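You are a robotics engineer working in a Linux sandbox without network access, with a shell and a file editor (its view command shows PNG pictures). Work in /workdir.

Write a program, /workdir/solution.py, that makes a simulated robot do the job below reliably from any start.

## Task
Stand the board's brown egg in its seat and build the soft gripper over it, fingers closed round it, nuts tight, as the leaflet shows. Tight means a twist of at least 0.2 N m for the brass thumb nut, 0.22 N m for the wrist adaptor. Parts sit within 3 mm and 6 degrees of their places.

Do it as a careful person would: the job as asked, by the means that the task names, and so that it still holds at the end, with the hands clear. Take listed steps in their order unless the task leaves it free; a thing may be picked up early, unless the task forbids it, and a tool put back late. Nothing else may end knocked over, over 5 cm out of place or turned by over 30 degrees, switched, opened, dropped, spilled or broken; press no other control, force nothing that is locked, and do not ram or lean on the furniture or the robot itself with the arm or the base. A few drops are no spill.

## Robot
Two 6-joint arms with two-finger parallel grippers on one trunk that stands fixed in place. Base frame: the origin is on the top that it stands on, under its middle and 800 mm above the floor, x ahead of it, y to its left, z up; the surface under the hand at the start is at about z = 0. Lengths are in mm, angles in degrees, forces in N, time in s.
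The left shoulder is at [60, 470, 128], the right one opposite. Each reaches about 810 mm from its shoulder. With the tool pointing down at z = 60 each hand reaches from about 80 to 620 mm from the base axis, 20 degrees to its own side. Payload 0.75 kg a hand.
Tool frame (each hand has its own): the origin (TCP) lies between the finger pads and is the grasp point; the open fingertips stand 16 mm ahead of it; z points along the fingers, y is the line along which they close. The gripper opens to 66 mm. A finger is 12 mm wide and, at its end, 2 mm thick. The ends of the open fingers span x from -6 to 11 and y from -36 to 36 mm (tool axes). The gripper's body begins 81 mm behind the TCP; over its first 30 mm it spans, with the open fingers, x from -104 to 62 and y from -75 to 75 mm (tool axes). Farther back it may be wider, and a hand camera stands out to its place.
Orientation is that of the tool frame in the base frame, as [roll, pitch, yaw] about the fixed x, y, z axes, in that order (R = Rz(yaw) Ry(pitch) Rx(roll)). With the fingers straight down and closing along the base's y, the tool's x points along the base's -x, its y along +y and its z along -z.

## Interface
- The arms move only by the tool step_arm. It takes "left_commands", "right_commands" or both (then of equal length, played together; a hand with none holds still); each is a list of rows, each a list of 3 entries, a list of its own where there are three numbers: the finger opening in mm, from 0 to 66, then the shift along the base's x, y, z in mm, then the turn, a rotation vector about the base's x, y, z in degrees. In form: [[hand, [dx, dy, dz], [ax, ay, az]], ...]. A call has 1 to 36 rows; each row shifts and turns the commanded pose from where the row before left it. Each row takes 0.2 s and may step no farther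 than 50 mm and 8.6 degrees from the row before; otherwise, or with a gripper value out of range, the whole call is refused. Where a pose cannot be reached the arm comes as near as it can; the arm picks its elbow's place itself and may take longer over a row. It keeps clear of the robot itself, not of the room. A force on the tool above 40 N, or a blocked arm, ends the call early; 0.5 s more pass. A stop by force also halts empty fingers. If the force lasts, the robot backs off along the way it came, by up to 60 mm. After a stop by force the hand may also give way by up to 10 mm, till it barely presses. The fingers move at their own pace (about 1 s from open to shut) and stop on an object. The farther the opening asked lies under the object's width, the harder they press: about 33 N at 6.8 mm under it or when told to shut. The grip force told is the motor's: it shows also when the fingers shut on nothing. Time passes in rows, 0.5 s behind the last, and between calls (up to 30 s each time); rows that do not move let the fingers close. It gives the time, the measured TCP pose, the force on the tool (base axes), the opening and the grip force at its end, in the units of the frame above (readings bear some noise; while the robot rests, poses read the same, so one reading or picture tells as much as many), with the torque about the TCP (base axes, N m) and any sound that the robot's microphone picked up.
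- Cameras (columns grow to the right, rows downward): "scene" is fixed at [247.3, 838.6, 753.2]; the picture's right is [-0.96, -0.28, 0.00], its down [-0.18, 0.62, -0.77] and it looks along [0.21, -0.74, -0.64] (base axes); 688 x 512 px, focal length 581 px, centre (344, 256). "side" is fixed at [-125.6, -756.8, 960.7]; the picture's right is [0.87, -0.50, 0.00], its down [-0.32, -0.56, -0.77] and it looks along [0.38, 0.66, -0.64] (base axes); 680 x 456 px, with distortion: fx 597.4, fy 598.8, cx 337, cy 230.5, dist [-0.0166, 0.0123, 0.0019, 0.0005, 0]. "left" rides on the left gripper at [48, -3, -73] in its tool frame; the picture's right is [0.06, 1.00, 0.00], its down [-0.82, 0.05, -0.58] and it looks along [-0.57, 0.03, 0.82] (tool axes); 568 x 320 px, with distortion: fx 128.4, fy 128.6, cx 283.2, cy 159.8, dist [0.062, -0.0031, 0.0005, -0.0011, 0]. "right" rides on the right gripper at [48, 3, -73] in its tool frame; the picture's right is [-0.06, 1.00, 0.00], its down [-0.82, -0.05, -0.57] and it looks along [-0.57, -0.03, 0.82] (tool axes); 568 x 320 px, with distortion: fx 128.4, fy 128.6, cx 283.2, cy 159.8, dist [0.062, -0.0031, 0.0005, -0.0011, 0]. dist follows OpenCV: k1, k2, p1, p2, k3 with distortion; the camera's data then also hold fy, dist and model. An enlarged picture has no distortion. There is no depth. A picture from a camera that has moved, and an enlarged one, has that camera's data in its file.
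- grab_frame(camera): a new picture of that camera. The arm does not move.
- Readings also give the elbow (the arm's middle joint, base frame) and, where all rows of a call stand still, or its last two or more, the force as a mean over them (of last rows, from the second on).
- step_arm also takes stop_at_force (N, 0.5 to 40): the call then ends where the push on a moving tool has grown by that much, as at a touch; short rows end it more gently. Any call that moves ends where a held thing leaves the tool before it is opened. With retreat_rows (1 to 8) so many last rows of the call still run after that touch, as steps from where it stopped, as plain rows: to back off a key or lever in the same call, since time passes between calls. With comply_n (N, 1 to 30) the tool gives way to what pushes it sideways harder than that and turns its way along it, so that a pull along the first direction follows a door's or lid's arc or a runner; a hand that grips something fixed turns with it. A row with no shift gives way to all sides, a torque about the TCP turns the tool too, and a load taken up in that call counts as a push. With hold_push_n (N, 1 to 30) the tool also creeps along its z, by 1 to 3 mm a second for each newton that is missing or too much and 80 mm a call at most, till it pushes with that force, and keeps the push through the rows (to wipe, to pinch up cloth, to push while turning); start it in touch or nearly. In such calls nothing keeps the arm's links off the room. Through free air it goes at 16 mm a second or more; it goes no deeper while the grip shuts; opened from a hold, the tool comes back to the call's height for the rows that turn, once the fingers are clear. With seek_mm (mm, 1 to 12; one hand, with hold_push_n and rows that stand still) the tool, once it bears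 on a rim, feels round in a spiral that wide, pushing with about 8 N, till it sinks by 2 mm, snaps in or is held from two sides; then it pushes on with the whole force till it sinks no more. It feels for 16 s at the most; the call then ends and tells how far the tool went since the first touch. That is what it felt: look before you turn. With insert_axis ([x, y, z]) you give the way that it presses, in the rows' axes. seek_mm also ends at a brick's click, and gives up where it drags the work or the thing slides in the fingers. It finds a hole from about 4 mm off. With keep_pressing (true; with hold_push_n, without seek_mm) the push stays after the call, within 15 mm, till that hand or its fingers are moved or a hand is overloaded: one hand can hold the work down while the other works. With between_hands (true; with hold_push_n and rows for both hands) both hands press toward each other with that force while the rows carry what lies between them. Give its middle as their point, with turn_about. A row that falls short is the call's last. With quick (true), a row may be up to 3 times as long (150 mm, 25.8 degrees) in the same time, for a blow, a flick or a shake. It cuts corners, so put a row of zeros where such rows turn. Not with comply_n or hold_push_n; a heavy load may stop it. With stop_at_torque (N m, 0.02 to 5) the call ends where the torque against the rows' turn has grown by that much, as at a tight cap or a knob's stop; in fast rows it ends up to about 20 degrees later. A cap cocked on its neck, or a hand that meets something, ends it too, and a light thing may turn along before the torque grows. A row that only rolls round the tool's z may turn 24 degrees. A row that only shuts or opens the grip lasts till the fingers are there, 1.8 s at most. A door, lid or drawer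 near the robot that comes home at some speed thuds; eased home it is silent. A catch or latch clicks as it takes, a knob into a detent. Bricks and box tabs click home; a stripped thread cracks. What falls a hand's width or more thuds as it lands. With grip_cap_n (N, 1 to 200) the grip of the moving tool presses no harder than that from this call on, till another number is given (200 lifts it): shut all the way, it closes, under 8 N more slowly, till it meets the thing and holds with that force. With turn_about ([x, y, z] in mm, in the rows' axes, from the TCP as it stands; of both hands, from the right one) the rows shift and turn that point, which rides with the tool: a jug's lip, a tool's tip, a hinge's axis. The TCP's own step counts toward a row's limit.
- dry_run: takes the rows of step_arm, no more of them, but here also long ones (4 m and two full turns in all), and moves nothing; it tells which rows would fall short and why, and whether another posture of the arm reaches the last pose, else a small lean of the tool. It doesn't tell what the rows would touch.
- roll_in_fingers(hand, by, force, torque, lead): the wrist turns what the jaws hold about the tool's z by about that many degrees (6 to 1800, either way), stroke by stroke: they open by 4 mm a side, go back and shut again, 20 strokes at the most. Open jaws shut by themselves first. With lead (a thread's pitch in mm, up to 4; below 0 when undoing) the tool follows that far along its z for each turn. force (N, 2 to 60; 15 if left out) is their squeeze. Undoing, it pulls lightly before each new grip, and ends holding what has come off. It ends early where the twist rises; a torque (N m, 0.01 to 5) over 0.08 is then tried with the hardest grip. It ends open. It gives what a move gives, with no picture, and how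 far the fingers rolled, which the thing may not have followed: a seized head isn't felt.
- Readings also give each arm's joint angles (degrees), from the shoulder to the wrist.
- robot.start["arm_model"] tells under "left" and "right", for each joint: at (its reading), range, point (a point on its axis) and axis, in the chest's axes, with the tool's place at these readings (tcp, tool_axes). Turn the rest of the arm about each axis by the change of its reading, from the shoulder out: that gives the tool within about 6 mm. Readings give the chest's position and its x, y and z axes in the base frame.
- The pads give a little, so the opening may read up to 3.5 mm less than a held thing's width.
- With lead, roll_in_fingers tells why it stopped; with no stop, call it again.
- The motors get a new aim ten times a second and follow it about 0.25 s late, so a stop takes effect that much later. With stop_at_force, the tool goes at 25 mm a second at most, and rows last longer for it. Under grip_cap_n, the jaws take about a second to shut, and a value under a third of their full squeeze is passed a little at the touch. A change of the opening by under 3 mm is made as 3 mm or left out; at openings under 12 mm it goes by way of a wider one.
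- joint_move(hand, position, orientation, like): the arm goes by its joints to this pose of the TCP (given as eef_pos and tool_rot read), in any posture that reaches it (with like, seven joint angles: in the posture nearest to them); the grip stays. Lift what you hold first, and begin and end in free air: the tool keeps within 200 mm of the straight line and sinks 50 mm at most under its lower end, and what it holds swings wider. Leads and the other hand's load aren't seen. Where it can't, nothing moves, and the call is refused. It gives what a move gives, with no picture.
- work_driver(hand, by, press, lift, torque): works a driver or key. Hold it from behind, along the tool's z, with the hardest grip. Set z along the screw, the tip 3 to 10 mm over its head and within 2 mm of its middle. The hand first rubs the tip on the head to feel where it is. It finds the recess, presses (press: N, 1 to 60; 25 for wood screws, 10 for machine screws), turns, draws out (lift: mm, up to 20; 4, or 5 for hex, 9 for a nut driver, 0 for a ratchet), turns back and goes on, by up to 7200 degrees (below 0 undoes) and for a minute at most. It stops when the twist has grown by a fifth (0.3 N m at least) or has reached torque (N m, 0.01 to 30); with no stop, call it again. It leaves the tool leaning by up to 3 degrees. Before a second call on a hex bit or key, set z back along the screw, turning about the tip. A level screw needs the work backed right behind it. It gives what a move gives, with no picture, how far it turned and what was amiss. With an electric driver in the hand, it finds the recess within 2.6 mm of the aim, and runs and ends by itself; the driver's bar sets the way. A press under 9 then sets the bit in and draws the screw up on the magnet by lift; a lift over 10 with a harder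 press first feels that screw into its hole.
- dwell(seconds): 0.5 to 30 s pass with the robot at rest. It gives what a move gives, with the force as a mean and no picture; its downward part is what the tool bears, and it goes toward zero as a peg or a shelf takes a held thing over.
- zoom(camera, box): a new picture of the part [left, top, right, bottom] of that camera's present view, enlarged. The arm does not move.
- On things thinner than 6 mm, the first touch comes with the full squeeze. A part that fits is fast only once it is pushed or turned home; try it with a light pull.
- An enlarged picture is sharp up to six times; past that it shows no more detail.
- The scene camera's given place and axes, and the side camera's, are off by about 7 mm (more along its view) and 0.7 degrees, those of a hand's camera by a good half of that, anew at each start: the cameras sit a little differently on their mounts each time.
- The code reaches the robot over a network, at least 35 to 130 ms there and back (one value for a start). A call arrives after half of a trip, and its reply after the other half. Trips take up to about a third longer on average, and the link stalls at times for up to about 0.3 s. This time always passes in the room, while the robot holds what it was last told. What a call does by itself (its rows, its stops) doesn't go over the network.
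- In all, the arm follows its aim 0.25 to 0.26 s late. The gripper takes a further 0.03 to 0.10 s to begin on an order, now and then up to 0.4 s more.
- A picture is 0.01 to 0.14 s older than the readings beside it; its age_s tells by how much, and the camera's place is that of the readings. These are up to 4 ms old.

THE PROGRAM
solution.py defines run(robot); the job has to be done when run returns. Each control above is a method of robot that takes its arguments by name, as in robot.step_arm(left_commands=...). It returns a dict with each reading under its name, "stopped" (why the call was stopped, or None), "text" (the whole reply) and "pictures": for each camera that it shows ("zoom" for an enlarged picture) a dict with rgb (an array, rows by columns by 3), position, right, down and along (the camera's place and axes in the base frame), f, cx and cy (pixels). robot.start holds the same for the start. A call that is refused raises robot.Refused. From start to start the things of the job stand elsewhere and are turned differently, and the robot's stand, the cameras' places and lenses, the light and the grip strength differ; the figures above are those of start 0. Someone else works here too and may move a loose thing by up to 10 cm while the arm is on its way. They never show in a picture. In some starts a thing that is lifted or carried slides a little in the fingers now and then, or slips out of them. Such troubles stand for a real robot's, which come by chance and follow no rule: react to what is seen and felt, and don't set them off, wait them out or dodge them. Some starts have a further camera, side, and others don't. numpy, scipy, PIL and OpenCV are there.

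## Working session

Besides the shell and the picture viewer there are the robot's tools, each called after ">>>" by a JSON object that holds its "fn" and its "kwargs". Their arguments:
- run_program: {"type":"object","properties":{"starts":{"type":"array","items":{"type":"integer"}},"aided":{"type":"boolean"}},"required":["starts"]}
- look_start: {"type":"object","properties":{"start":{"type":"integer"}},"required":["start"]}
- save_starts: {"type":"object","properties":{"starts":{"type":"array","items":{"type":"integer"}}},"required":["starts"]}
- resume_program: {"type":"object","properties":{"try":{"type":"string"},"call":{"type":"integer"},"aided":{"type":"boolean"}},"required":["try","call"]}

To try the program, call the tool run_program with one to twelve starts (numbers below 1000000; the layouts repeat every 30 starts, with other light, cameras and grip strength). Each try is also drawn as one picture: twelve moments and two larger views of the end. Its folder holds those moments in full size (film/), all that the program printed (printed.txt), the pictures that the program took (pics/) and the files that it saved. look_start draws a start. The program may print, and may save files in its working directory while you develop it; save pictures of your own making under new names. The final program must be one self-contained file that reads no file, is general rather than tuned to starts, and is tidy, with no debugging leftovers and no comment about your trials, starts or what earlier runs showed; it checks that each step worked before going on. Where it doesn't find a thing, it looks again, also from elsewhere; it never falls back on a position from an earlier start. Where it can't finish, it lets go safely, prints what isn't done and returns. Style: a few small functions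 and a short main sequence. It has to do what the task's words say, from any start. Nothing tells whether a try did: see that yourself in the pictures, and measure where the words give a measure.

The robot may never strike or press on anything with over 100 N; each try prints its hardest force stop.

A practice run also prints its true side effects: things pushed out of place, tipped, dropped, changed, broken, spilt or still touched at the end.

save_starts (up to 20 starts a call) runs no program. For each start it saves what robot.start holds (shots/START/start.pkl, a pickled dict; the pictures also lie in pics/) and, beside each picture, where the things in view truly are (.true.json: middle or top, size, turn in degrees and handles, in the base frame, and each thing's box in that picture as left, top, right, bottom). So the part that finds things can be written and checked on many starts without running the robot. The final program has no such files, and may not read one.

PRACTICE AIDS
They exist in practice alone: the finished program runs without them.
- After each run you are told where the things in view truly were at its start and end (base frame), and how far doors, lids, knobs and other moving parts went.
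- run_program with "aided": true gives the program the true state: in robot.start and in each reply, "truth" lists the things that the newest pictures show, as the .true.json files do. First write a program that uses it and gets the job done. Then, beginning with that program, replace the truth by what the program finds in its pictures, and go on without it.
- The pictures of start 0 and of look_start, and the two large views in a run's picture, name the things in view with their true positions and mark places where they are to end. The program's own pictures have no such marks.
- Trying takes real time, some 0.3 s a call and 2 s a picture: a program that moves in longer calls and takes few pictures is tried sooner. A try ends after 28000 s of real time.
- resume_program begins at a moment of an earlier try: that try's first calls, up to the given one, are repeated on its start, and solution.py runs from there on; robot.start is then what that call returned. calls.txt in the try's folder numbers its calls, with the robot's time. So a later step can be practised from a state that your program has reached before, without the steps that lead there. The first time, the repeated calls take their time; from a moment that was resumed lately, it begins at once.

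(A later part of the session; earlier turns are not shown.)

```bash
cd /workdir; ls; wc -l src/*; cat src/a_geometry.py src/b_shapes.py
```

```text
build.py
dev
lay.py
pics
runs
sheet.py
shots
solution.py
src
src_0
src_1
src_2
src_3
src_4
start0
   134 src/a_geometry.py
   245 src/b_shapes.py
   258 src/c_vision.py
    86 src/d_belief.py
   255 src/e_arm.py
    95 src/f_space.py
   275 src/g_cell.py
   221 src/h_parts.py
   584 src/i_handling.py
   140 src/j_job.py
  2293 total
"""Builds the soft gripper on its trial stand, round the board's egg.

Every thing is a small model of edges and convex solids. The models are fitted to the edges in the camera
pictures, and one Kalman filter keeps the places of the things together with the errors of arms and cameras.
Lengths are in mm, angles in degrees, and poses are 4 x 4 matrices, often stacked.
"""
from collections import namedtuple
from functools import lru_cache
from itertools import islice, product

import cv2
import numpy as np
from scipy.sparse.csgraph import dijkstra
from scipy.spatial import ConvexHull
from scipy.spatial.transform import Rotation

cv2.setNumThreads(1)
X, Y, Z = np.eye(3)
norm = np.linalg.norm


class Setback(Exception):
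    """A step did not work out. It may be tried again."""


# ---------------------------------------------------------------------------------------------- geometry

def unit(v):
    return v / np.maximum(norm(v, axis=-1, keepdims=True), 1e-12)


def angle(a, b):
    return np.degrees(np.arccos(np.clip((unit(a) * unit(b)).sum(-1), -1, 1)))


def frame(axes, at):
    T = np.zeros(np.broadcast_shapes(np.shape(axes)[:-2], np.shape(at)[:-1]) + (4, 4))
    T[..., :3, :3], T[..., :3, 3], T[..., 3, 3] = axes, at, 1
    return T


def pose(turn=(0, 0, 0), at=(0, 0, 0)):
    """The pose with this rotation vector and this origin."""
    axes = Rotation.from_rotvec(np.reshape(turn, (-1, 3)), degrees=True).as_matrix()
    return frame(axes.reshape(np.shape(turn) + (3,)), at)


def about(axis, degrees):
    return pose(np.multiply.outer(degrees, axis))


def along(axis, distance):
    return frame(np.eye(3), np.multiply.outer(distance, axis))


def inv(T):
    axes = T[..., :3, :3].swapaxes(-1, -2)
    return frame(axes, -(axes @ T[..., :3, 3:])[..., 0])


def move(T, points):
    if np.ndim(points) == 1:
        return T[..., :3, :3] @ points + T[..., :3, 3]
    return points @ T[..., :3, :3].swapaxes(-1, -2) + T[..., None, :3, 3]


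def twist(T):
    """Origin and rotation vector of a pose, as six numbers."""
    turn = Rotation.from_matrix(T[..., :3, :3].reshape(-1, 3, 3)).as_rotvec(degrees=True)
    return np.concatenate([T[..., :3, 3], turn.reshape(T.shape[:-2] + (3,))], -1)


def untwist(six):
    return pose(six[..., 3:], six[..., :3])


def adjoint(T):
    """Carries a small twist from the frame T to the frame that T is given in."""
    axes = T[:3, :3]
    return np.block([[axes, np.radians(np.cross(T[:3, 3], axes.T).T)], [np.zeros((3, 3)), axes]])


def swing(a, b):
    """The smallest turn that takes direction a to direction b."""
    return pose(unit(np.cross(a, b) + 1e-9 * X) * np.expand_dims(angle(a, b), -1))


def pivot(point, T):
    """The motion T, carried out about a point."""
    return pose(at=point) @ T @ pose(at=-np.asarray(point))


def spread(*sigmas):
    return np.diag(np.square(np.hstack(sigmas)).astype(float))


def combine(a, b):
    """All products of two stacks of poses."""
    return (a.reshape(-1, 1, 4, 4) @ b.reshape(1, -1, 4, 4)).reshape(-1, 4, 4)


def directions(count):
    """Up, down, and directions spread evenly between."""
    k = np.arange(count)
    return move(about(Z, 137.5 * k) @ about(Y, np.degrees(np.arccos(1 - 2 * k / (count - 1)))), Z)


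def arc(radius, first=0, last=330, at=(0, 0), step=30):
    a = np.radians(np.linspace(first, last, int(np.ceil(abs(last - first) / step)) + 1))
    return np.c_[np.cos(a), np.sin(a)] * radius + at


def turned(outline, degrees):
    return np.asarray(outline, float) @ about(Z, degrees)[:2, :2].T


def thrice(outline):
    return np.vstack([turned(outline, a) for a in (0, 120, 240)])


def rect(x0, x1, y0, y1):
    return np.array([[x0, y0], [x1, y0], [x1, y1], [x0, y1]], float)


def grid(area, step, z=0):
    """Points all over a rect."""
    xs, ys = (np.arange(a, b, step) for a, b in zip(area[0], area[2]))
    return np.stack(np.meshgrid(xs, ys, z, indexing='ij'), -1).reshape(-1, 3)


def within(area, points):
    return ((points[..., :2] > area[0]) & (points[..., :2] < area[2])).all(-1)


# ------------------------------------------------------------------------------------------------ shapes

class Shape:
    """Edges to look for, and convex solids that hide things and must not be hit."""

    def __init__(self, step=1.0):
        self.step = step
        self.edges = np.zeros((0, 10))  # point, tangent, outward, length
        self.rounds = np.zeros((0, 7))  # axis x and y, radius, z, normal r and z, length
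        self.corners, self.faces, self.tints = [], [], []

    def line(self, a, b, outward):
        a, b = np.array([a, b], float)
        count = max(1, round(norm(b - a) / self.step))
        points = a + (np.arange(count)[:, None] + .5) / count * (b - a)
        rest = np.r_[unit(b - a), unit(np.array(outward, float)), norm(b - a) / count]
        self.edges = np.vstack([self.edges, np.c_[points, np.tile(rest, (count, 1))]])
        return self

    def circle(self, radius, z, outward, at=(0, 0)):
        count = max(16, round(2 * np.pi * radius / self.step))
        ray = move(about(Z, np.arange(count) * 360 / count), X)
        self.edges = np.vstack([self.edges, np.c_[
            ray * radius + (*at, z), np.cross(Z, ray), unit(outward[0] * ray + outward[1] * Z),
            np.full(count, 2 * np.pi * radius / count)]])
        return self

    def hole(self, radius, z, side, at=(0, 0)):
        return self.circle(radius, z, (0, side), at)

    def solid(self, points, tint=None):
        hull = ConvexHull(points)
        self.corners.append(hull.points[hull.vertices])
        self.faces.append(hull.equations[np.unique(hull.equations.round(3) + 0., True, axis=0)[1]])
        self.tints.append(tint)
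        return self

    def block(self, outline, z0, z1, tint=None):
        return self.solid([(*p, z) for p in outline for z in (z0, z1)], tint)

    def rim(self, outline, z0, z1):
        """The edges of a plate whose outline runs anticlockwise."""
        points = outline[norm(outline - np.roll(outline, 1, 0), axis=1) > 1e-3]
        after = np.roll(points, -1, 0)
        normals = turned(unit(after - points), -90)
        for p, q, n, before in zip(points, after, normals, np.roll(normals, 1, 0)):
            self.line((*p, z0), (*q, z0), (*n, -1)).line((*p, z1), (*q, z1), (*n, 1))
            if n @ before < .8:
                self.line((*p, z0), (*p, z1), (*(n + before), 0))
        return self

    def plate(self, outline, z0, z1, tint=None):
        return self.rim(outline, z0, z1).block(outline, z0, z1, tint)

    def lathe(self, profile, tint=None, at=(0, 0), rims=(-1,)):
        """A convex body of revolution. The profile lists radius and height from the bottom up."""
        profile = np.array(profile, float)
        for a, b in zip(profile, profile[1:]):
            count = max(1, round(norm(b - a) / self.step))
            points = a + (np.arange(count)[:, None] + .5) / count * (b - a)
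            rest = np.r_[turned(unit(b - a), -90), norm(b - a) / count]
            self.rounds = np.vstack([self.rounds, np.c_[np.tile(at, (count, 1)), points,
                                                        np.tile(rest, (count, 1))]])
        for i in rims:
            self.circle(*profile[i], (1, -1 if i == 0 else 1), at)
        kept = profile[np.unique(np.linspace(0, len(profile) - 1, 7).round().astype(int))]
        return self.solid([(*p, z) for radius, z in kept for p in arc(radius, at=at)], tint)

    def rod(self, radius, z0, z1, tint=None, at=(0, 0), rims=(0, -1)):
        return self.lathe([(radius, z0), (radius, z1)], tint, at, rims)

    def pin(self, radius, z0, z1, tint=None, at=(0, 0), taper=(1, 1)):
        return self.lathe([(radius, z0), (radius, z1 - taper[1]), (radius - taper[0], z1)], tint, at)

    def done(self, middle=None):
        most = max(map(len, self.faces))
        self.planes = np.array([np.resize(f, (most, 4)) for f in self.faces], np.float32)
        middles = [(c.min(0) + c.max(0)) / 2 for c in self.corners]
        self.balls = np.array([(*m, norm(c - m, axis=1).max()) for m, c in zip(middles, self.corners)])
        self.points = np.vstack(self.corners)
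        self.middle = Z * ((self.points[:, 2].min() + self.points[:, 2].max()) / 2 if middle is None else middle)
        self.radius = norm(self.points - self.middle, axis=1).max()
        return self

    def vagueness(self, eye):
        """The covariance that is left in even the best fit of a picture."""
        return loose(self.middle, .1, 12 / self.radius)

    def hides(self, points, eye):
        """Which of the points the solids hide from the eye."""
        rays, middles = eye - points, self.balls[:, :3]
        t = np.clip((middles @ rays.T - (points * rays).sum(1)) / (rays * rays).sum(1), 0, 1)
        miss = points + t[..., None] * rays - middles[:, None]
        solid, i = np.nonzero((miss * miss).sum(2) < self.balls[:, 3:] ** 2)
        planes = self.planes[solid]
        a = np.einsum('nkj,nj->nk', planes[..., :3], points[i].astype(np.float32)) + planes[..., 3]
        b = (self.planes[..., :3] @ eye + self.planes[..., 3])[solid]
        t = a / np.where(abs(a - b) < 1e-9, -1e-9, a - b)
        hit = np.where(a > b, t, 0).max(1, initial=0) < np.where(a > b, 1, t).min(1, initial=1)
        return np.bincount(i[hit], minlength=len(points)) > 0

    def outline(self, eye):
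        """Points on the edges and contours that the eye sees, with outward normals and seen lengths."""
        points, tangents, outward = np.split(self.edges[:, :9], 3, 1)
        across = np.cross(tangents, unit(points - eye))
        across *= np.where((across * outward).sum(1) < 0, -1, 1)[:, None]
        found = [(points, unit(across), self.edges[:, 9] * norm(across, axis=1), outward)]
        x, y, radius, z, nr, nz, length = self.rounds.T
        cos = (nr * radius + nz * (z - eye[2])) / np.maximum(nr * np.hypot(eye[0] - x, eye[1] - y), 1e-9)
        seen = abs(cos) < .995
        for side in (1, -1):
            a = np.arctan2(eye[1] - y, eye[0] - x) + side * np.arccos(np.clip(cos, -1, 1))
            c, s = np.cos(a), np.sin(a)
            points, normals = np.c_[x + radius * c, y + radius * s, z], np.c_[nr * c, nr * s, nz]
            lengths = length * norm(np.cross(np.c_[-nz * c, -nz * s, nr], unit(points - eye)), axis=1)
            found.append((points[seen], normals[seen], lengths[seen], normals[seen]))
        points, normals, lengths, outward = map(np.concatenate, zip(*found))
        seen = ~self.hides(points + .25 * outward, eye)
        return points[seen], normals[seen], lengths[seen]


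class Squashed(Shape):
    """A soft shape, pressed to a share of its width across a direction."""

    def __init__(self, shape, across, share):
        vars(self).update(vars(shape))
        self.press = np.eye(3) - (1 - share) * np.outer(across, across)

    def outline(self, eye):
        undo = np.linalg.inv(self.press)
        points, normals, lengths = super().outline(undo @ eye)
        return points @ self.press, unit(normals @ undo), lengths


class Ovoid(Shape):
    """One smooth body of revolution. Its contour tells how it leans to the sides, but no other turn."""

    def vagueness(self, eye):
        return loose(pose(np.degrees(np.arctan2(eye[1], eye[0])) * Z, self.middle), .1, (1.5, 40, 40))

    def outline(self, eye):
        normals = move(swing(Z, eye - self.middle) @ about(Z, np.arange(0, 360, 2.5)), X)
        for _ in range(3):
            radius, z = (np.interp(normals[:, 2], self.rounds[:, 5], self.rounds[:, k]) for k in (2, 3))
            points = np.c_[radius[:, None] * unit(normals[:, :2]), z]
            normals = unit(np.cross(np.cross(eye - points, normals), eye - points))
        return points, normals, norm(points - np.roll(points, 1, 0), axis=1)


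POSTS = thrice([(70, 0)])
RACK_SLOTS = [(100, y) for y in (-256, -200, -144)]
SPARE_EGG = (-61, 358)
BOARD_EDGE, MAT_EDGE, EGG_REST = rect(-115, 144.5, -300, 300), rect(-122, 298, -307, 404), (-80.3, 258)


def add_board(shape):
    """The board with its rack and egg rest. The origin lies on the board, under the middle of the stand."""
    shape.plate(BOARD_EDGE, -8, 0).plate(rect(120, 126, -285, -115), 0, 122, 'metal')
    shape.circle(23, 14, (1, 1), EGG_REST).hole(19, 14, 1, EGG_REST)
    for a in range(0, 360, 60):
        shape.block(np.r_[arc(23, a, a + 60), arc(21, a, a + 60, step=60)] + EGG_REST, 0, 14, 'metal')
    ends = [-285] + [y + side for _, y in RACK_SLOTS for side in (-11.25, 11.25)] + [-115]
    for a, b in zip(ends[::2], ends[1::2]):
        shape.plate(rect(74, 120, a, b), 116, 122, 'metal')
    return shape


def add_stand(shape):
    foot = np.vstack([arc(18, 0, 345, post, 15) for post in POSTS] + [arc(56, 0, 345, step=15)])
    shape.plate(foot[ConvexHull(foot).vertices], 0, 12, 'metal').pin(4.8, 12, 22, 'metal')
    for post in POSTS:
        shape.rod(8, 12, 152, 'metal', post).pin(4, 152, 174, 'metal', post)
    return shape


def egg_shape():
    a = np.linspace(.01, np.pi - .01, 120)
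    up = -np.cos(a)
    profile = np.c_[21.5 * np.sin(a) * (1 - .09 * up - .02 * up * up), 28.5 * (1 + up)]
    return Ovoid(9).lathe(profile, 'shell', rims=()).done()


def palm_shape():
    shape, tine = Shape(1.5), np.array([(32, -16), (56, -16), (56, -10.5), (52, -6.5), (28.8, -6.5)])
    fork = turned(np.vstack([tine, tine[::-1] * (1, -1)]), 60)
    shape.rim(thrice(np.vstack([arc(12, -90, 90, (70, 0), 20), arc(35.8, 19.6, 33.4), fork,
                                arc(35.8, 86.6, 100.4)])), 0, 8).block(arc(28.8), 0, 8, 'white')
    for a, post in zip((0, 120, 240), POSTS):
        shape.block(turned([*arc(12, -90, 90, (70, 0), 45), (0, 12), (0, -12)], a), 0, 8, 'white')
        shape.hole(4.6, 8, 1, post)
        for side in (1, -1):
            shape.block(turned(np.r_[tine[1:4], [(15, -6.5), (15, -16)]] * (1, side), a + 60), 0, 8, 'white')
    return shape.rod(9, 8, 32, 'white').pin(4, 32, 58).done(6)


def manifold_shape():
    shape = Shape(1.5).block(arc(22), 0, 12, 'white').hole(4.8, 12, 1)
    shape.rim(thrice(np.vstack([arc(11, -90, 90, (40, 0), 20), arc(22, 30, 90, step=15)])), 0, 12)
    for a in (0, 120, 240):
        shape.block(turned([*arc(11, -90, 90, (40, 0), 45), (0, 11), (0, -11)], a), 0, 12, 'white')
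        shape.hole(5.1, 12, 1, turned((40, 0), a))
    return shape.done()


def finger_shape():
    """The head, barb and flange of a bellows finger. The bellows hang below and curl toward -x."""
    shape = Shape().plate(rect(-10.7, 10.7, -13.5, 13.5), 0, 16, 'white').pin(4, 16, 35, 'brass', taper=(1.5, 3))
    shape.plate(rect(-10.3, 10.3, -9.7, 9.7), -17, -9.5, 'white').block(rect(-10, 10, -6, 6), -9.5, 0)
    spine = [(0, -17), (0, -40), (-2, -63), (-6, -86), (-12, -107)]
    for ends in zip(spine, spine[1:]):
        shape.solid([(x + dx, y, z) for x, z in ends for dx in (-9, 10) for y in (-10, 10)], 'white')
    return shape.done(8)


@lru_cache(64)
def jaws_shape(opening):
    """The two fingers of a hand in the tool frame, with the parts of the hand that its camera sees."""
    shape = Shape()
    for side in (1, -1):
        def place(*points):
            return (np.array(points, float) + (0, opening / 2, 0)) * (1, side, 1)
        near, far, heel, back, root = place((9.03, -.1, 15.25), (-.81, -.1, 15.25), (9.03, 1.6, 15.25),
                                            (21.01, 27.74, -44), (-26.32, 7.11, -55))
        shape.line(near, far, (0, -side, 1)).line(near, heel, (1, 0, 1))
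        shape.line(heel, back, (1, side, .5)).line(far, root, (-1, -side, 0))
        shape.solid([near, far, heel, far + heel - near, back, root, *place((22, 5.5, -44), (-26, 23, -55))],
                    'black')
        shape.solid(place(*[(x, y, z) for x, z in arc(10.8, 0, 345, (17.83, -51.81), 15) for y in (6, 45)]))
        shape.solid(place(*[(x, y, z) for x in (-26, 20) for y in (7, 45) for z in (-50, -80)]))
    return shape.block(rect(-60, 25, -90, 90), -90, -70).done()


BOARD, STAND = add_board(Shape(3)).done(), add_stand(Shape(2)).done()
MAT = Shape(4).plate(MAT_EDGE, -23, -8).done()
STATION = add_stand(add_board(Shape(4))).plate(MAT_EDGE, -23, -8).done()
EGG, PALM, MANIFOLD, FINGER = egg_shape(), palm_shape(), manifold_shape(), finger_shape()
SEAT = Shape().rod(17.9, 0, 27.9, 'black').hole(16.5, 27.9, 1).hole(5.2, 0, -1).done()
SEAT_FOOT = Shape().block(arc(17.9), 0, 27.9).hole(5.2, 0, -1).done()
NUT = Shape(.7).rod(7.95, .2, 5.3, 'brass').rod(12.7, 5.3, 14.8, 'brass').hole(4.45, 14.8, 1).hole(4.45, .2, -1).done()
RING = Shape(.5).rod(8, .3, 9.7, 'blue').hole(4.35, 9.7, 1).hole(4.35, .3, -1).done()
ADAPTOR = Shape().rod(21, .3, 17.5, 'metal').rod(20.2, 17.5, 29.8, 'metal', rims=(-1,)).rod(6.85, 29.8, 32.7, 'brass')
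ADAPTOR = ADAPTOR.pin(3.45, 32.7, 44.7, 'brass', taper=(1, 2)).hole(4.4, .3, -1).done(16)
COUPLING = Shape(.6).rod(7.4, .3, 13.7, 'metal').rod(7.9, 13.7, 25.6, 'blue').hole(4.65, .3, -1).done(18)
```

```bash
cd /workdir; cat src/c_vision.py
```

```text
# ------------------------------------------------------------------------------------------------ vision

Marks = namedtuple('Marks', 'points normals weights pixels across gain')
Fit = namedtuple('Fit', 'pose step info score seen')

# Middle and spread of the logarithms of brightness, red over green and green over blue, next to the board's.
TINTS = {'blue': ((-.3, -.85, -.7), (2.5, .55, .55)), 'brass': ((-.4, .1, 1), (2, .4, .6)),
         'shell': ((.15, .2, .2), (1, .12, .18)), 'black': ((-1.4, -.18, -.18), (1.05, .14, .16)),
         'white': ((.85, -.16, -.11), (.6, .08, .1)), 'metal': ((.4, -.18, -.15), (.9, .1, .13))}


class View:
    """A picture, with the pose that its camera had and the shapes that stood about."""

    def __init__(self, picture):
        self.rgb, self.dist = picture['rgb'], picture.get('dist')
        self.focal = np.array([picture['f'], picture.get('fy', picture['f'])])
        self.centre = np.array([picture['cx'], picture['cy']]) - .5
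        self.size = np.array(self.rgb.shape[1::-1])
        self.image = cv2.GaussianBlur(np.sqrt(self.rgb.astype(np.float32) + 4) * 16, (0, 0), .8)
        u, _, vt = np.linalg.svd(np.array([picture[k] for k in ('right', 'down', 'along')]).T)
        self.told = frame(u @ vt, picture['position'])
        self.pose, self.blockers, self.maps = self.told, [], {}

    def project(self, points):
        """The pixels of points in the camera's frame."""
        flat = points[..., :2] / np.maximum(points[..., 2:], 1e-3)
        if self.dist is not None:
            k1, k2, p1, p2, k3 = self.dist
            r2, a, b = np.minimum((flat ** 2).sum(-1, keepdims=True), 9), flat[..., :1], flat[..., 1:]
            flat = flat * (1 + k1 * r2 + k2 * r2 ** 2 + k3 * r2 ** 3) + np.concatenate(
                [2 * p1 * a * b + p2 * (r2 + 2 * a * a), p1 * (r2 + 2 * b * b) + 2 * p2 * a * b], -1)
        return flat * self.focal + self.centre

    def pixel(self, points):
        return self.project(move(inv(self.pose), points))

    def ray(self, pixel):
        """The direction in which a pixel of an enlarged picture looks."""
        return self.pose[:3, :3] @ unit(np.r_[(pixel - self.centre) / self.focal, 1])

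    def inside(self, pixels, margin=2):
        return ((pixels > margin) & (pixels < self.size - 1 - margin)).all(-1)

    def marks(self, shape, T, owner=None, blocked=True):
        """Where the edges of a shape at pose T would show."""
        eye, local = self.pose[:3, 3], inv(self.pose) @ T
        points, normals, lengths = shape.outline(move(inv(T), eye))
        seen = move(local, points)
        keep = np.flatnonzero(self.inside(self.project(seen)) & (seen[:, 2] > 15))
        for other, body, place in self.blockers:
            if blocked and other is not owner:
                probes = move(inv(place) @ T, points[keep] + .4 * normals[keep])
                origin = move(inv(place), eye)
                keep = keep[~body.hides(probes + .6 * unit(origin - probes), origin)]
        seen, outward = seen[keep], normals[keep] @ local[:3, :3].T
        pixels = self.project(seen)
        tangent = (self.project(seen + .05 * np.cross(outward, unit(seen))) - pixels) / .05
        across = unit(tangent[:, ::-1] * (1, -1))
        gain = ((self.project(seen + .05 * outward) - pixels) / .05 * across).sum(1)
        weights = np.minimum(lengths[keep] * norm(tangent, axis=1), 4) / 4
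        return Marks(points[keep], normals[keep], weights, pixels, across * np.sign(gain)[:, None], abs(gain))

    def shows(self, points, owner=None):
        """Which of the points are in the picture, and not hidden."""
        seen = self.inside(self.pixel(points)) & (move(inv(self.pose), points)[:, 2] > 15)
        for other, body, place in self.blockers:
            if other is not owner:
                seen[seen] = ~body.hides(move(inv(place), points[seen]), move(inv(place), self.pose[:3, 3]))
        return seen

    def peaks(self, marks, reach):
        """Offsets and strengths of the four best picture edges across each mark."""
        steps = np.arange(-reach - 1, reach + 1.01, .5)
        grid = marks.pixels[:, None] + steps[:, None] * marks.across[:, None]
        sideways = marks.across[:, None, ::-1] * (-1.5, 1.5)
        profile = sum(cv2.remap(self.image, (grid + k * sideways).astype(np.float32), None, cv2.INTER_LINEAR,
                                borderMode=cv2.BORDER_REPLICATE) for k in (-1, 0, 1)) / 3
        slope = norm(profile[:, 2:] - profile[:, :-2], axis=2)
        a, b, c = slope[:, :-2], slope[:, 1:-1], slope[:, 2:]
        peak = (b > a) & (b >= c)
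        offsets = steps[2:-2] + peak * .25 * (a - c) / np.minimum(a - 2 * b + c, -1e-6)
        strengths = peak * (b * b / (b * b + 49)) ** 1.5
        best = np.argsort(-strengths / (1 + (steps[2:-2] / reach) ** 2), axis=1)[:, :4]
        return np.take_along_axis(offsets, best, 1), np.take_along_axis(strengths, best, 1)

    def edge_maps(self, shrink):
        """The strength of the edges in eight directions, in a shrunken copy of the picture."""
        if shrink not in self.maps:
            image = cv2.resize(self.image, None, fx=1 / shrink, fy=1 / shrink, interpolation=cv2.INTER_AREA)
            gx, gy = (cv2.Sobel(image, -1, *d, scale=1 / 8) for d in ((1, 0), (0, 1)))
            xx, yy, xy = (gx * gx).sum(2), (gy * gy).sum(2), (gx * gy).sum(2)
            maps = []
            for a in np.arange(8, dtype=np.float32) * np.pi / 8:
                power = xx * np.cos(a) ** 2 + yy * np.sin(a) ** 2 + xy * np.sin(2 * a)
                edge = cv2.GaussianBlur((power / (xx + yy + 1e-6)) ** 3 * power / (power + 25), (0, 0), .8)
                maps.append(edge - .7 * cv2.blur(edge, (11, 11)))
            self.maps[shrink] = np.array(maps)
        return self.maps[shrink]

    def support(self, pixels, across, shrink):
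        """The edge strength at these pixels, across these directions."""
        maps = self.edge_maps(shrink)
        u, v = np.moveaxis(((pixels + .5) / shrink).astype(int), -1, 0)
        way = np.round(np.arctan2(across[..., 1], across[..., 0]) / np.pi * 8).astype(int) % 8
        return maps[way, v.clip(0, maps.shape[1] - 1), u.clip(0, maps.shape[2] - 1)] * self.inside(pixels)

    def tint(self, name):
        """How well each pixel has this tint."""
        if name not in self.maps:
            logs = np.log((cv2.blur(self.rgb, (3, 3)) + 6.) / (self.camera.board_colour() + 6), dtype=np.float32)
            features = np.dstack([logs.mean(2), logs[..., :2] - logs[..., 1:]])
            middle, width = np.float32(TINTS[name])
            self.maps[name] = np.exp(-np.square(np.square((features - middle) / width)).sum(2))
        return self.maps[name]

    def paint(self, shape, T):
        """A picture that numbers the tints which a shape at pose T would show."""
        labels = np.full(self.rgb.shape[:2], 255, np.uint8)
        for k in np.argsort(-norm(move(T, shape.balls[:, :3]) - self.pose[:3, 3], axis=1)):
            corners = move(inv(self.pose) @ T, shape.corners[k])
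            if shape.tints[k] and corners[:, 2].min() > 5:
                outline = cv2.convexHull(self.project(corners).round().astype(np.int32))
                cv2.fillConvexPoly(labels, outline, list(TINTS).index(shape.tints[k]))
        return labels

    def likeness(self, shape, T):
        """The share of a shape's picture that has the tints it should have."""
        labels = self.paint(shape, T)
        shares = [self.tint(name)[labels == k] for k, name in enumerate(TINTS) if name in shape.tints]
        return sum(share.sum() for share in shares) / (sum(map(len, shares)) + 1)

    def patches(self, name, centres, radius):
        """How much more of a tint there is on balls of this radius than round them, known things aside."""
        alike = [k for k, other in enumerate(TINTS) if other == name or {name, other} == {'white', 'metal'}]
        known = np.any([np.isin(self.paint(shape, T), alike) for _, shape, T in self.blockers], 0)
        table = cv2.integral(self.tint(name) * (1 - cv2.dilate(known.astype(np.uint8), np.ones((5, 5)))))
        seen, sums = move(inv(self.pose), centres), []
        for size in (.7, 1.1, 1.9):
            half = size * radius * self.focal / np.maximum(seen[:, 2:], 30)
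            (u0, v0), (u1, v1) = [(self.project(seen) + 1 + k * half).astype(int).clip(0, self.size).T for k in (-1, 1)]
            sums.append((table[v1, u1] - table[v0, u1] - table[v1, u0] + table[v0, u0], (u1 - u0) * (v1 - v0)))
        inner, outer = sums[0], np.subtract(sums[2], sums[1])
        return inner[0] / np.maximum(inner[1], 1) - .4 * outer[0] / np.maximum(outer[1], 1)

    def slide(self, marks, reach):
        """The shift of up to reach pixels that lays the marks on the picture's edges, and how well."""
        shrink = int(np.clip(np.ceil(reach / 12), 1, 4))
        steps = np.arange(-(reach // shrink), reach // shrink + 1) * shrink
        shifts = np.stack(np.meshgrid(steps, steps), -1).reshape(-1, 2)
        few = slice(None, None, len(marks.weights) // 200 + 1)
        weights = marks.weights[few]
        scores = self.support(marks.pixels[few] + shifts[:, None], marks.across[few], shrink) @ weights
        scores *= (1 - .15 * (shifts ** 2).sum(1) / reach ** 2) / weights.sum()
        return shifts[scores.argmax()], scores.max()


def attraction(offsets, strengths, expected, sigma):
    """How far the nearby edges draw each mark, and how sure it is that there is one."""
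    weights = strengths * np.exp(-.5 * ((offsets - expected[:, None]) / sigma) ** 2)
    total = weights.sum(1)
    return (weights * offsets).sum(1) / np.maximum(total, 1e-9) - expected, total / (total + .12)


def sensitivity(marks):
    """Pixels that each mark moves across its edge for a twist of the shape."""
    return np.c_[marks.normals, np.radians(np.cross(marks.points, marks.normals))] * marks.gain[:, None]


def refine(shape, start, doubt, views, owner=None, widths=(4, 2, 1), guess=None, slack=0.01):
    """Fits a shape to the edges in the views. Its pose is start, with the covariance doubt.

    Each view may also be off by a shift of about slack (mm), and may show the shape a little too fat or too big.
    """
    size = 6 + 4 * len(views)
    x, prior = np.zeros(size), np.zeros((size, size))
    x[:6], prior[:6, :6] = 0 if guess is None else guess, np.linalg.inv(doubt + 1e-8 * np.eye(6))
    prior[6:, 6:] = np.linalg.inv(spread(*[(slack, slack, .12, .25 / shape.radius)] * len(views)))
    for width in widths:
        rows = []
        for i, view in enumerate(views):
            marks = view.marks(shape, start @ untwist(x[:6]), owner)
            if len(marks.weights) > 5:
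                slope, own = np.zeros((len(marks.weights), size)), slice(6 + 4 * i, 10 + 4 * i)
                outward = ((marks.pixels - marks.pixels.mean(0)) * marks.across).sum(1)
                slope[:, :6] = sensitivity(marks)
                slope[:, own] = np.c_[marks.across * marks.gain[:, None], marks.gain + 2, outward]
                marks = marks._replace(pixels=marks.pixels + marks.across * (slope[:, own] @ x[own])[:, None])
                rows.append((slope, marks.weights, *view.peaks(marks, int(2.5 * width + 1))))
        if not rows:
            return Fit(start, np.zeros(6), np.zeros((6, 6)), 0, 0)
        slope, weights, offsets, strengths = map(np.concatenate, zip(*rows))
        step = np.zeros(size)
        for k in range(8):
            sigma = width * (1 - .05 * k)
            pull, sure = attraction(offsets, strengths, slope @ step, sigma)
            weighted = slope.T * weights * sure / max(sigma, 1) ** 2
            info = weighted @ slope + prior
            step += np.linalg.solve(info, weighted @ pull - prior @ (x + step)) * (1.5 if 0 < k < 6 else 1)
        x += step
    sure = attraction(offsets, strengths, slope @ step, 1)[1]
    info = info[:6, :6] - info[:6, 6:] @ np.linalg.solve(info[6:, 6:], info[6:, :6]) - prior[:6, :6]
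    return Fit(start @ untwist(x[:6]), x[:6], info, weights @ sure / weights.sum(), weights.sum())


def track(shape, start, doubt, view, owner=None):
    """Fits a shape in one view, searching as widely as the doubt about its pose calls for."""
    marks = view.marks(shape, start, owner)
    if len(marks.weights) < 6:
        return Fit(start, np.zeros(6), np.zeros((6, 6)), 0, 0)
    slope = sensitivity(marks)
    blur = np.sqrt(np.average(((slope @ doubt) * slope).sum(1), weights=marks.weights))
    widths = [w for w in (4, 2.5) if w < 1.5 * blur] + [1.6, 1]
    draws = np.random.default_rng(0).multivariate_normal(np.zeros(6), doubt, 12 * (blur > 4), 'ignore')
    guesses = []
    for guess in np.r_[np.zeros((1, 6)), draws, -draws][:25 * (blur > 2)]:
        marks = view.marks(shape, start @ untwist(guess), owner)
        if len(marks.weights) > 5:
            slope = sensitivity(marks)
            shift, score = view.slide(marks, int(min(3.5 * blur, 60)))
            gain = doubt @ (slope.T * marks.weights)
            guesses.append((score, guess + np.linalg.solve(gain @ slope + np.eye(6), gain @ marks.across @ shift)))
    guesses = [None] + [guess for _, guess in sorted(guesses, key=lambda g: -g[0])[:3]]
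    fits = [refine(shape, start, doubt, [view], owner, widths, guess) for guess in guesses]
    return max(fits, key=lambda fit: fit.score - .003 * surprise(fit, doubt))


def identify(shape, poses, centre, views, owner=None):
    """Tries a shape in all these poses about a point. Gives the weight of the evidence, and the best fit."""
    guesses = []
    for T in pose(at=centre) @ poses:
        info, pull, total = .02 * np.eye(3), np.zeros(3), 0
        for view in views:
            marks, axes = view.marks(shape, T, owner, blocked=False), view.pose[:3, :2]
            if len(marks.weights) > 5:
                scale = view.focal[0] / norm(view.pose[:3, 3] - centre)
                shift, score = view.slide(marks, int(min(5 + shape.radius / 6, 19) * scale) + 1)
                info, pull = info + axes @ axes.T, pull + axes @ shift / scale
                total += score * marks.weights.sum() ** .5
        guesses.append((total, pose(at=np.linalg.solve(info, pull)) @ T))
    found = []
    for _, T in sorted(guesses, key=lambda guess: -guess[0])[:6]:
        widths = [w for w in (8, 6, 4) if w < (1.2 + shape.radius / 12) * scale_of(views, centre)] + [2.5, 1.5, 1]
        fit = refine(shape, T, loose(shape.middle, 4, 15), views, owner, widths, slack=1.5)
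        likeness = np.mean([view.likeness(shape, fit.pose) for view in views])
        found.append(((fit.score + .5 * likeness - .7) * fit.seen ** .5, fit, likeness))
    return max(found, key=lambda item: item[0])


def scale_of(views, point):
    """The pixels to a millimetre at a point."""
    return np.mean([view.focal[0] / norm(view.pose[:3, 3] - point) for view in views])


def surprise(fit, doubt):
    return fit.step @ np.linalg.solve(doubt + 1e-6 * np.eye(6), fit.step)
```

```bash
cd /workdir; cat src/d_belief.py src/f_space.py
```

```text
# ------------------------------------------------------------------------------------------------ belief

class Thing:
    """Something rigid, placed in the frame of its parent, or in the base frame."""

    def __init__(self, shape, local, parent=None, sway=np.zeros(6)):
        self.shape, self.local, self.parent, self.sway, self.span = shape, local, parent, sway, slice(0)

    def drift(self, scale):
        """The doubt that a push of this size adds."""
        return spread(np.minimum(np.multiply(scale, self.sway), (60, 60, 1, 1, 1, 15)))

    def world(self):
        return self.local if self.parent is None else self.parent.world() @ self.local

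    def slope(self):
        return np.eye(6)

    def nudge(self, step):
        self.local = self.local @ untwist(step)


class Belief:
    """A Kalman filter over the errors of all things, arms and cameras."""

    def __init__(self):
        self.nodes, self.cov = [], np.zeros((0, 0))

    def reset(self, node, doubt):
        """Takes a node in, or forgets what was learnt about its errors."""
        if node not in self.nodes:
            self.nodes.append(node)
            node.span = slice(len(self.cov), len(self.cov) + len(doubt))
            self.cov = np.pad(self.cov, (0, len(doubt)))
        self.cov[node.span] = self.cov[:, node.span] = 0
        return self.loosen(node, doubt)

    def loosen(self, node, doubt):
        self.cov[node.span, node.span] += doubt
        return node

    def jolt(self, thing, scale=1):
        """Allows for a thing, and for all that it stands on, having been pushed."""
        while isinstance(thing, Thing):
            thing = self.loosen(thing, thing.drift(scale)).parent

    def slope(self, thing, other):
        """How the pose of a thing, seen from another, depends on all the errors."""
        slope, back = np.zeros((6, len(self.cov))), inv(thing.world())
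        for node, sign in ((thing, 1), (other, -1)):
            while node is not None:
                slope[:, node.span] += sign * adjoint(back @ node.world()) @ node.slope()
                node = node.parent
        return slope

    def doubt(self, thing, other):
        slope = self.slope(thing, other)
        return slope @ self.cov @ slope.T

    def learn(self, thing, camera, fit):
        """Takes in a fit that started from the present belief. No fit counts as exact."""
        slope, doubt = self.slope(thing, camera), self.doubt(thing, camera)
        eye = (inv(thing.world()) @ camera.world())[:3, 3]
        floor = np.linalg.inv(np.eye(6) + fit.info @ thing.shape.vagueness(eye))
        pull = floor @ (fit.info @ fit.step + np.linalg.solve(doubt + 1e-8 * np.eye(6), fit.step))
        gain = self.cov @ slope.T @ np.linalg.inv(np.eye(6) + floor @ fit.info @ doubt)
        self.cov = self.cov - gain @ floor @ fit.info @ slope @ self.cov
        self.cov = (self.cov + self.cov.T) / 2
        for node in self.nodes:
            node.nudge(gain[node.span] @ pull)

    def adopt(self, thing, parent):
        """From now on the thing moves with this parent."""
        slope = self.slope(thing, parent)
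        rows = slope @ self.cov
        self.cov[thing.span], self.cov[:, thing.span] = rows, rows.T
        self.cov[thing.span, thing.span] = rows @ slope.T
        thing.local, thing.parent = inv(np.eye(4) if parent is None else parent.world()) @ thing.world(), parent


def loose(where, shift, turn):
    """The covariance of a pose that may shift, and may turn about a point or in a frame."""
    carry = adjoint(where if np.ndim(where) == 2 else pose(at=where))
    return carry @ spread(np.broadcast_to(shift, 3), np.broadcast_to(turn, 3)) @ carry.T


# ------------------------------------------------------------------------------------------- free space

FAR = 25.0
SURROUNDINGS = Shape().block(rect(-900, 900, -1200, 1200), -200, -23)
SURROUNDINGS = SURROUNDINGS.block(rect(-250, 300, 420, 1000), -30, 70).block(rect(420, 800, -500, 700), -30, 300)
SURROUNDINGS = SURROUNDINGS.block(rect(-150, 300, -900, -420), -30, 30).done()
CEILING = Shape().block(rect(-320, 320, -420, 420), -30, 48).done()
TRUNK = Shape(9).rod(60, 0, 70, 'black').rod(35, 70, 700, 'black')
TRUNK = TRUNK.rod(110, 0, 90, 'black', (60, 470)).rod(110, 0, 90, 'black', (60, -470)).done()


class Obstacles:
    """The convex solids of some placed shapes."""

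    def __init__(self, bodies):
        self.solids = []
        for shape, T in bodies:
            for corners, faces in zip(shape.corners, shape.faces):
                corners = move(T, corners)
                self.solids.append((corners.min(0) - FAR, corners.max(0) + FAR, (faces @ inv(T)).astype('f')))

    def clearance(self, centres, radii):
        """The least gap of each set of spheres, up to FAR."""
        order = np.argsort((centres[..., 2] - radii).ravel())
        points, radii = centres.reshape(-1, 3)[order].astype('f'), np.resize(radii, order.shape)[order].astype('f')
        (x, y, z), gaps = points.T.copy(), np.full(len(points), FAR)
        bottoms = z - radii
        for low, high, planes in self.solids:
            k = np.searchsorted(bottoms, high[2])
            near = np.flatnonzero((abs(x[:k] - (low[0] + high[0]) / 2) < (high[0] - low[0]) / 2 + radii[:k])
                                  & (abs(y[:k] - (low[1] + high[1]) / 2) < (high[1] - low[1]) / 2 + radii[:k]))
            if len(near):
                depth = (planes[:, :3] @ points[near].T + planes[:, 3:]).max(0)
                gaps[near] = np.minimum(gaps[near], depth - radii[near])
        gaps[order] = gaps.copy()
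        return gaps.reshape(centres.shape[:-1]).min(-1, initial=FAR)


def effort(a, b):
    """About the seconds that an arm needs between two sets of joint angles."""
    return norm((a - b) / (25, 30, 40, 45, 40, 45), axis=-1)


def escape(arm, q, clearance, need, rng):
    """Joint angles in short steps from q into the open, each step to the roomiest pose nearby."""
    path, room = [q], clearance(q[None])[0]
    while len(path) < 20 and (room < need).any():
        steps = unit(rng.normal(size=(160, 2, 3))) * rng.uniform((5, 0), (11, 3.5), (160, 2))[..., None]
        tools = arm.tool(path[-1]) @ pivot(-60 * Z, untwist(steps.reshape(-1, 6)))
        q = arm.joints(tools)
        rooms = clearance(q)
        worth = 2 * np.minimum(rooms[:, 0], 4) + .5 * np.minimum(rooms[:, 0], 22) + .3 * tools[:, 2, 3]
        best = np.argmax(worth + 2 * np.minimum(leeway(q), 3))
        path.append(q[best])
        room = rooms[best]


def find_route(arm, goal, clearance, rng, margin=18):
    """Waypoints to the goal that keep clear by the margin, or by what the two ends allow. None if there are none.

    The clearance is twofold: from what is known to be there, and from the layer in which loose things lie.
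    """
    ends = np.array([arm.q, goal])
    tools, spare = arm.tool(ends), np.minimum(clearance(ends), margin) - 1.5

    def free(a, b):
        q = np.linspace(a, b, int(effort(a, b) * 16) + 3)
        away = norm(arm.tool(q)[:, None, :3, 3] - tools[:, :3, 3], axis=-1, keepdims=True)
        return (clearance(q) >= np.minimum((spare + away * (.12, .45)).min(1), margin)).all()

    if free(*ends):
        return ends[1:]
    raised = arm.joints(np.r_[combine(along(Z, [40, 90, 160]), tools), combine(tools, along(Z, [-40, -90]))])
    for count in (60, 240):
        between = ends[0] + rng.uniform(-.1, 1.1, (count, 6)) * (ends[1] - ends[0])
        nodes = np.r_[raised, between + rng.normal((0, -12, -5, 0, 0, 0), (10, 14, 16, 15, 15, 15), (count, 6))]
        nodes = nodes[leeway(nodes) > 0]
        nodes = np.r_[ends, nodes[clearance(nodes).min(1) > 0]]
        costs, checked = effort(nodes[:, None], nodes) + .3, set()
        while len(checked) < 3 * count:
            total, before = dijkstra(costs, indices=1, return_predecessors=True)
            if np.isinf(total[0]):
                break
            path = [0]
            while path[-1] != 1:
                path.append(before[path[-1]])
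            for edge in zip(path, path[1:]):
                if edge not in checked and not free(*nodes[list(edge)]):
                    costs[edge] = costs[edge[::-1]] = np.inf
                checked.add(edge)
            if np.isfinite(costs[path[:-1], path[1:]]).all():
                return nodes[path[1:]]
```

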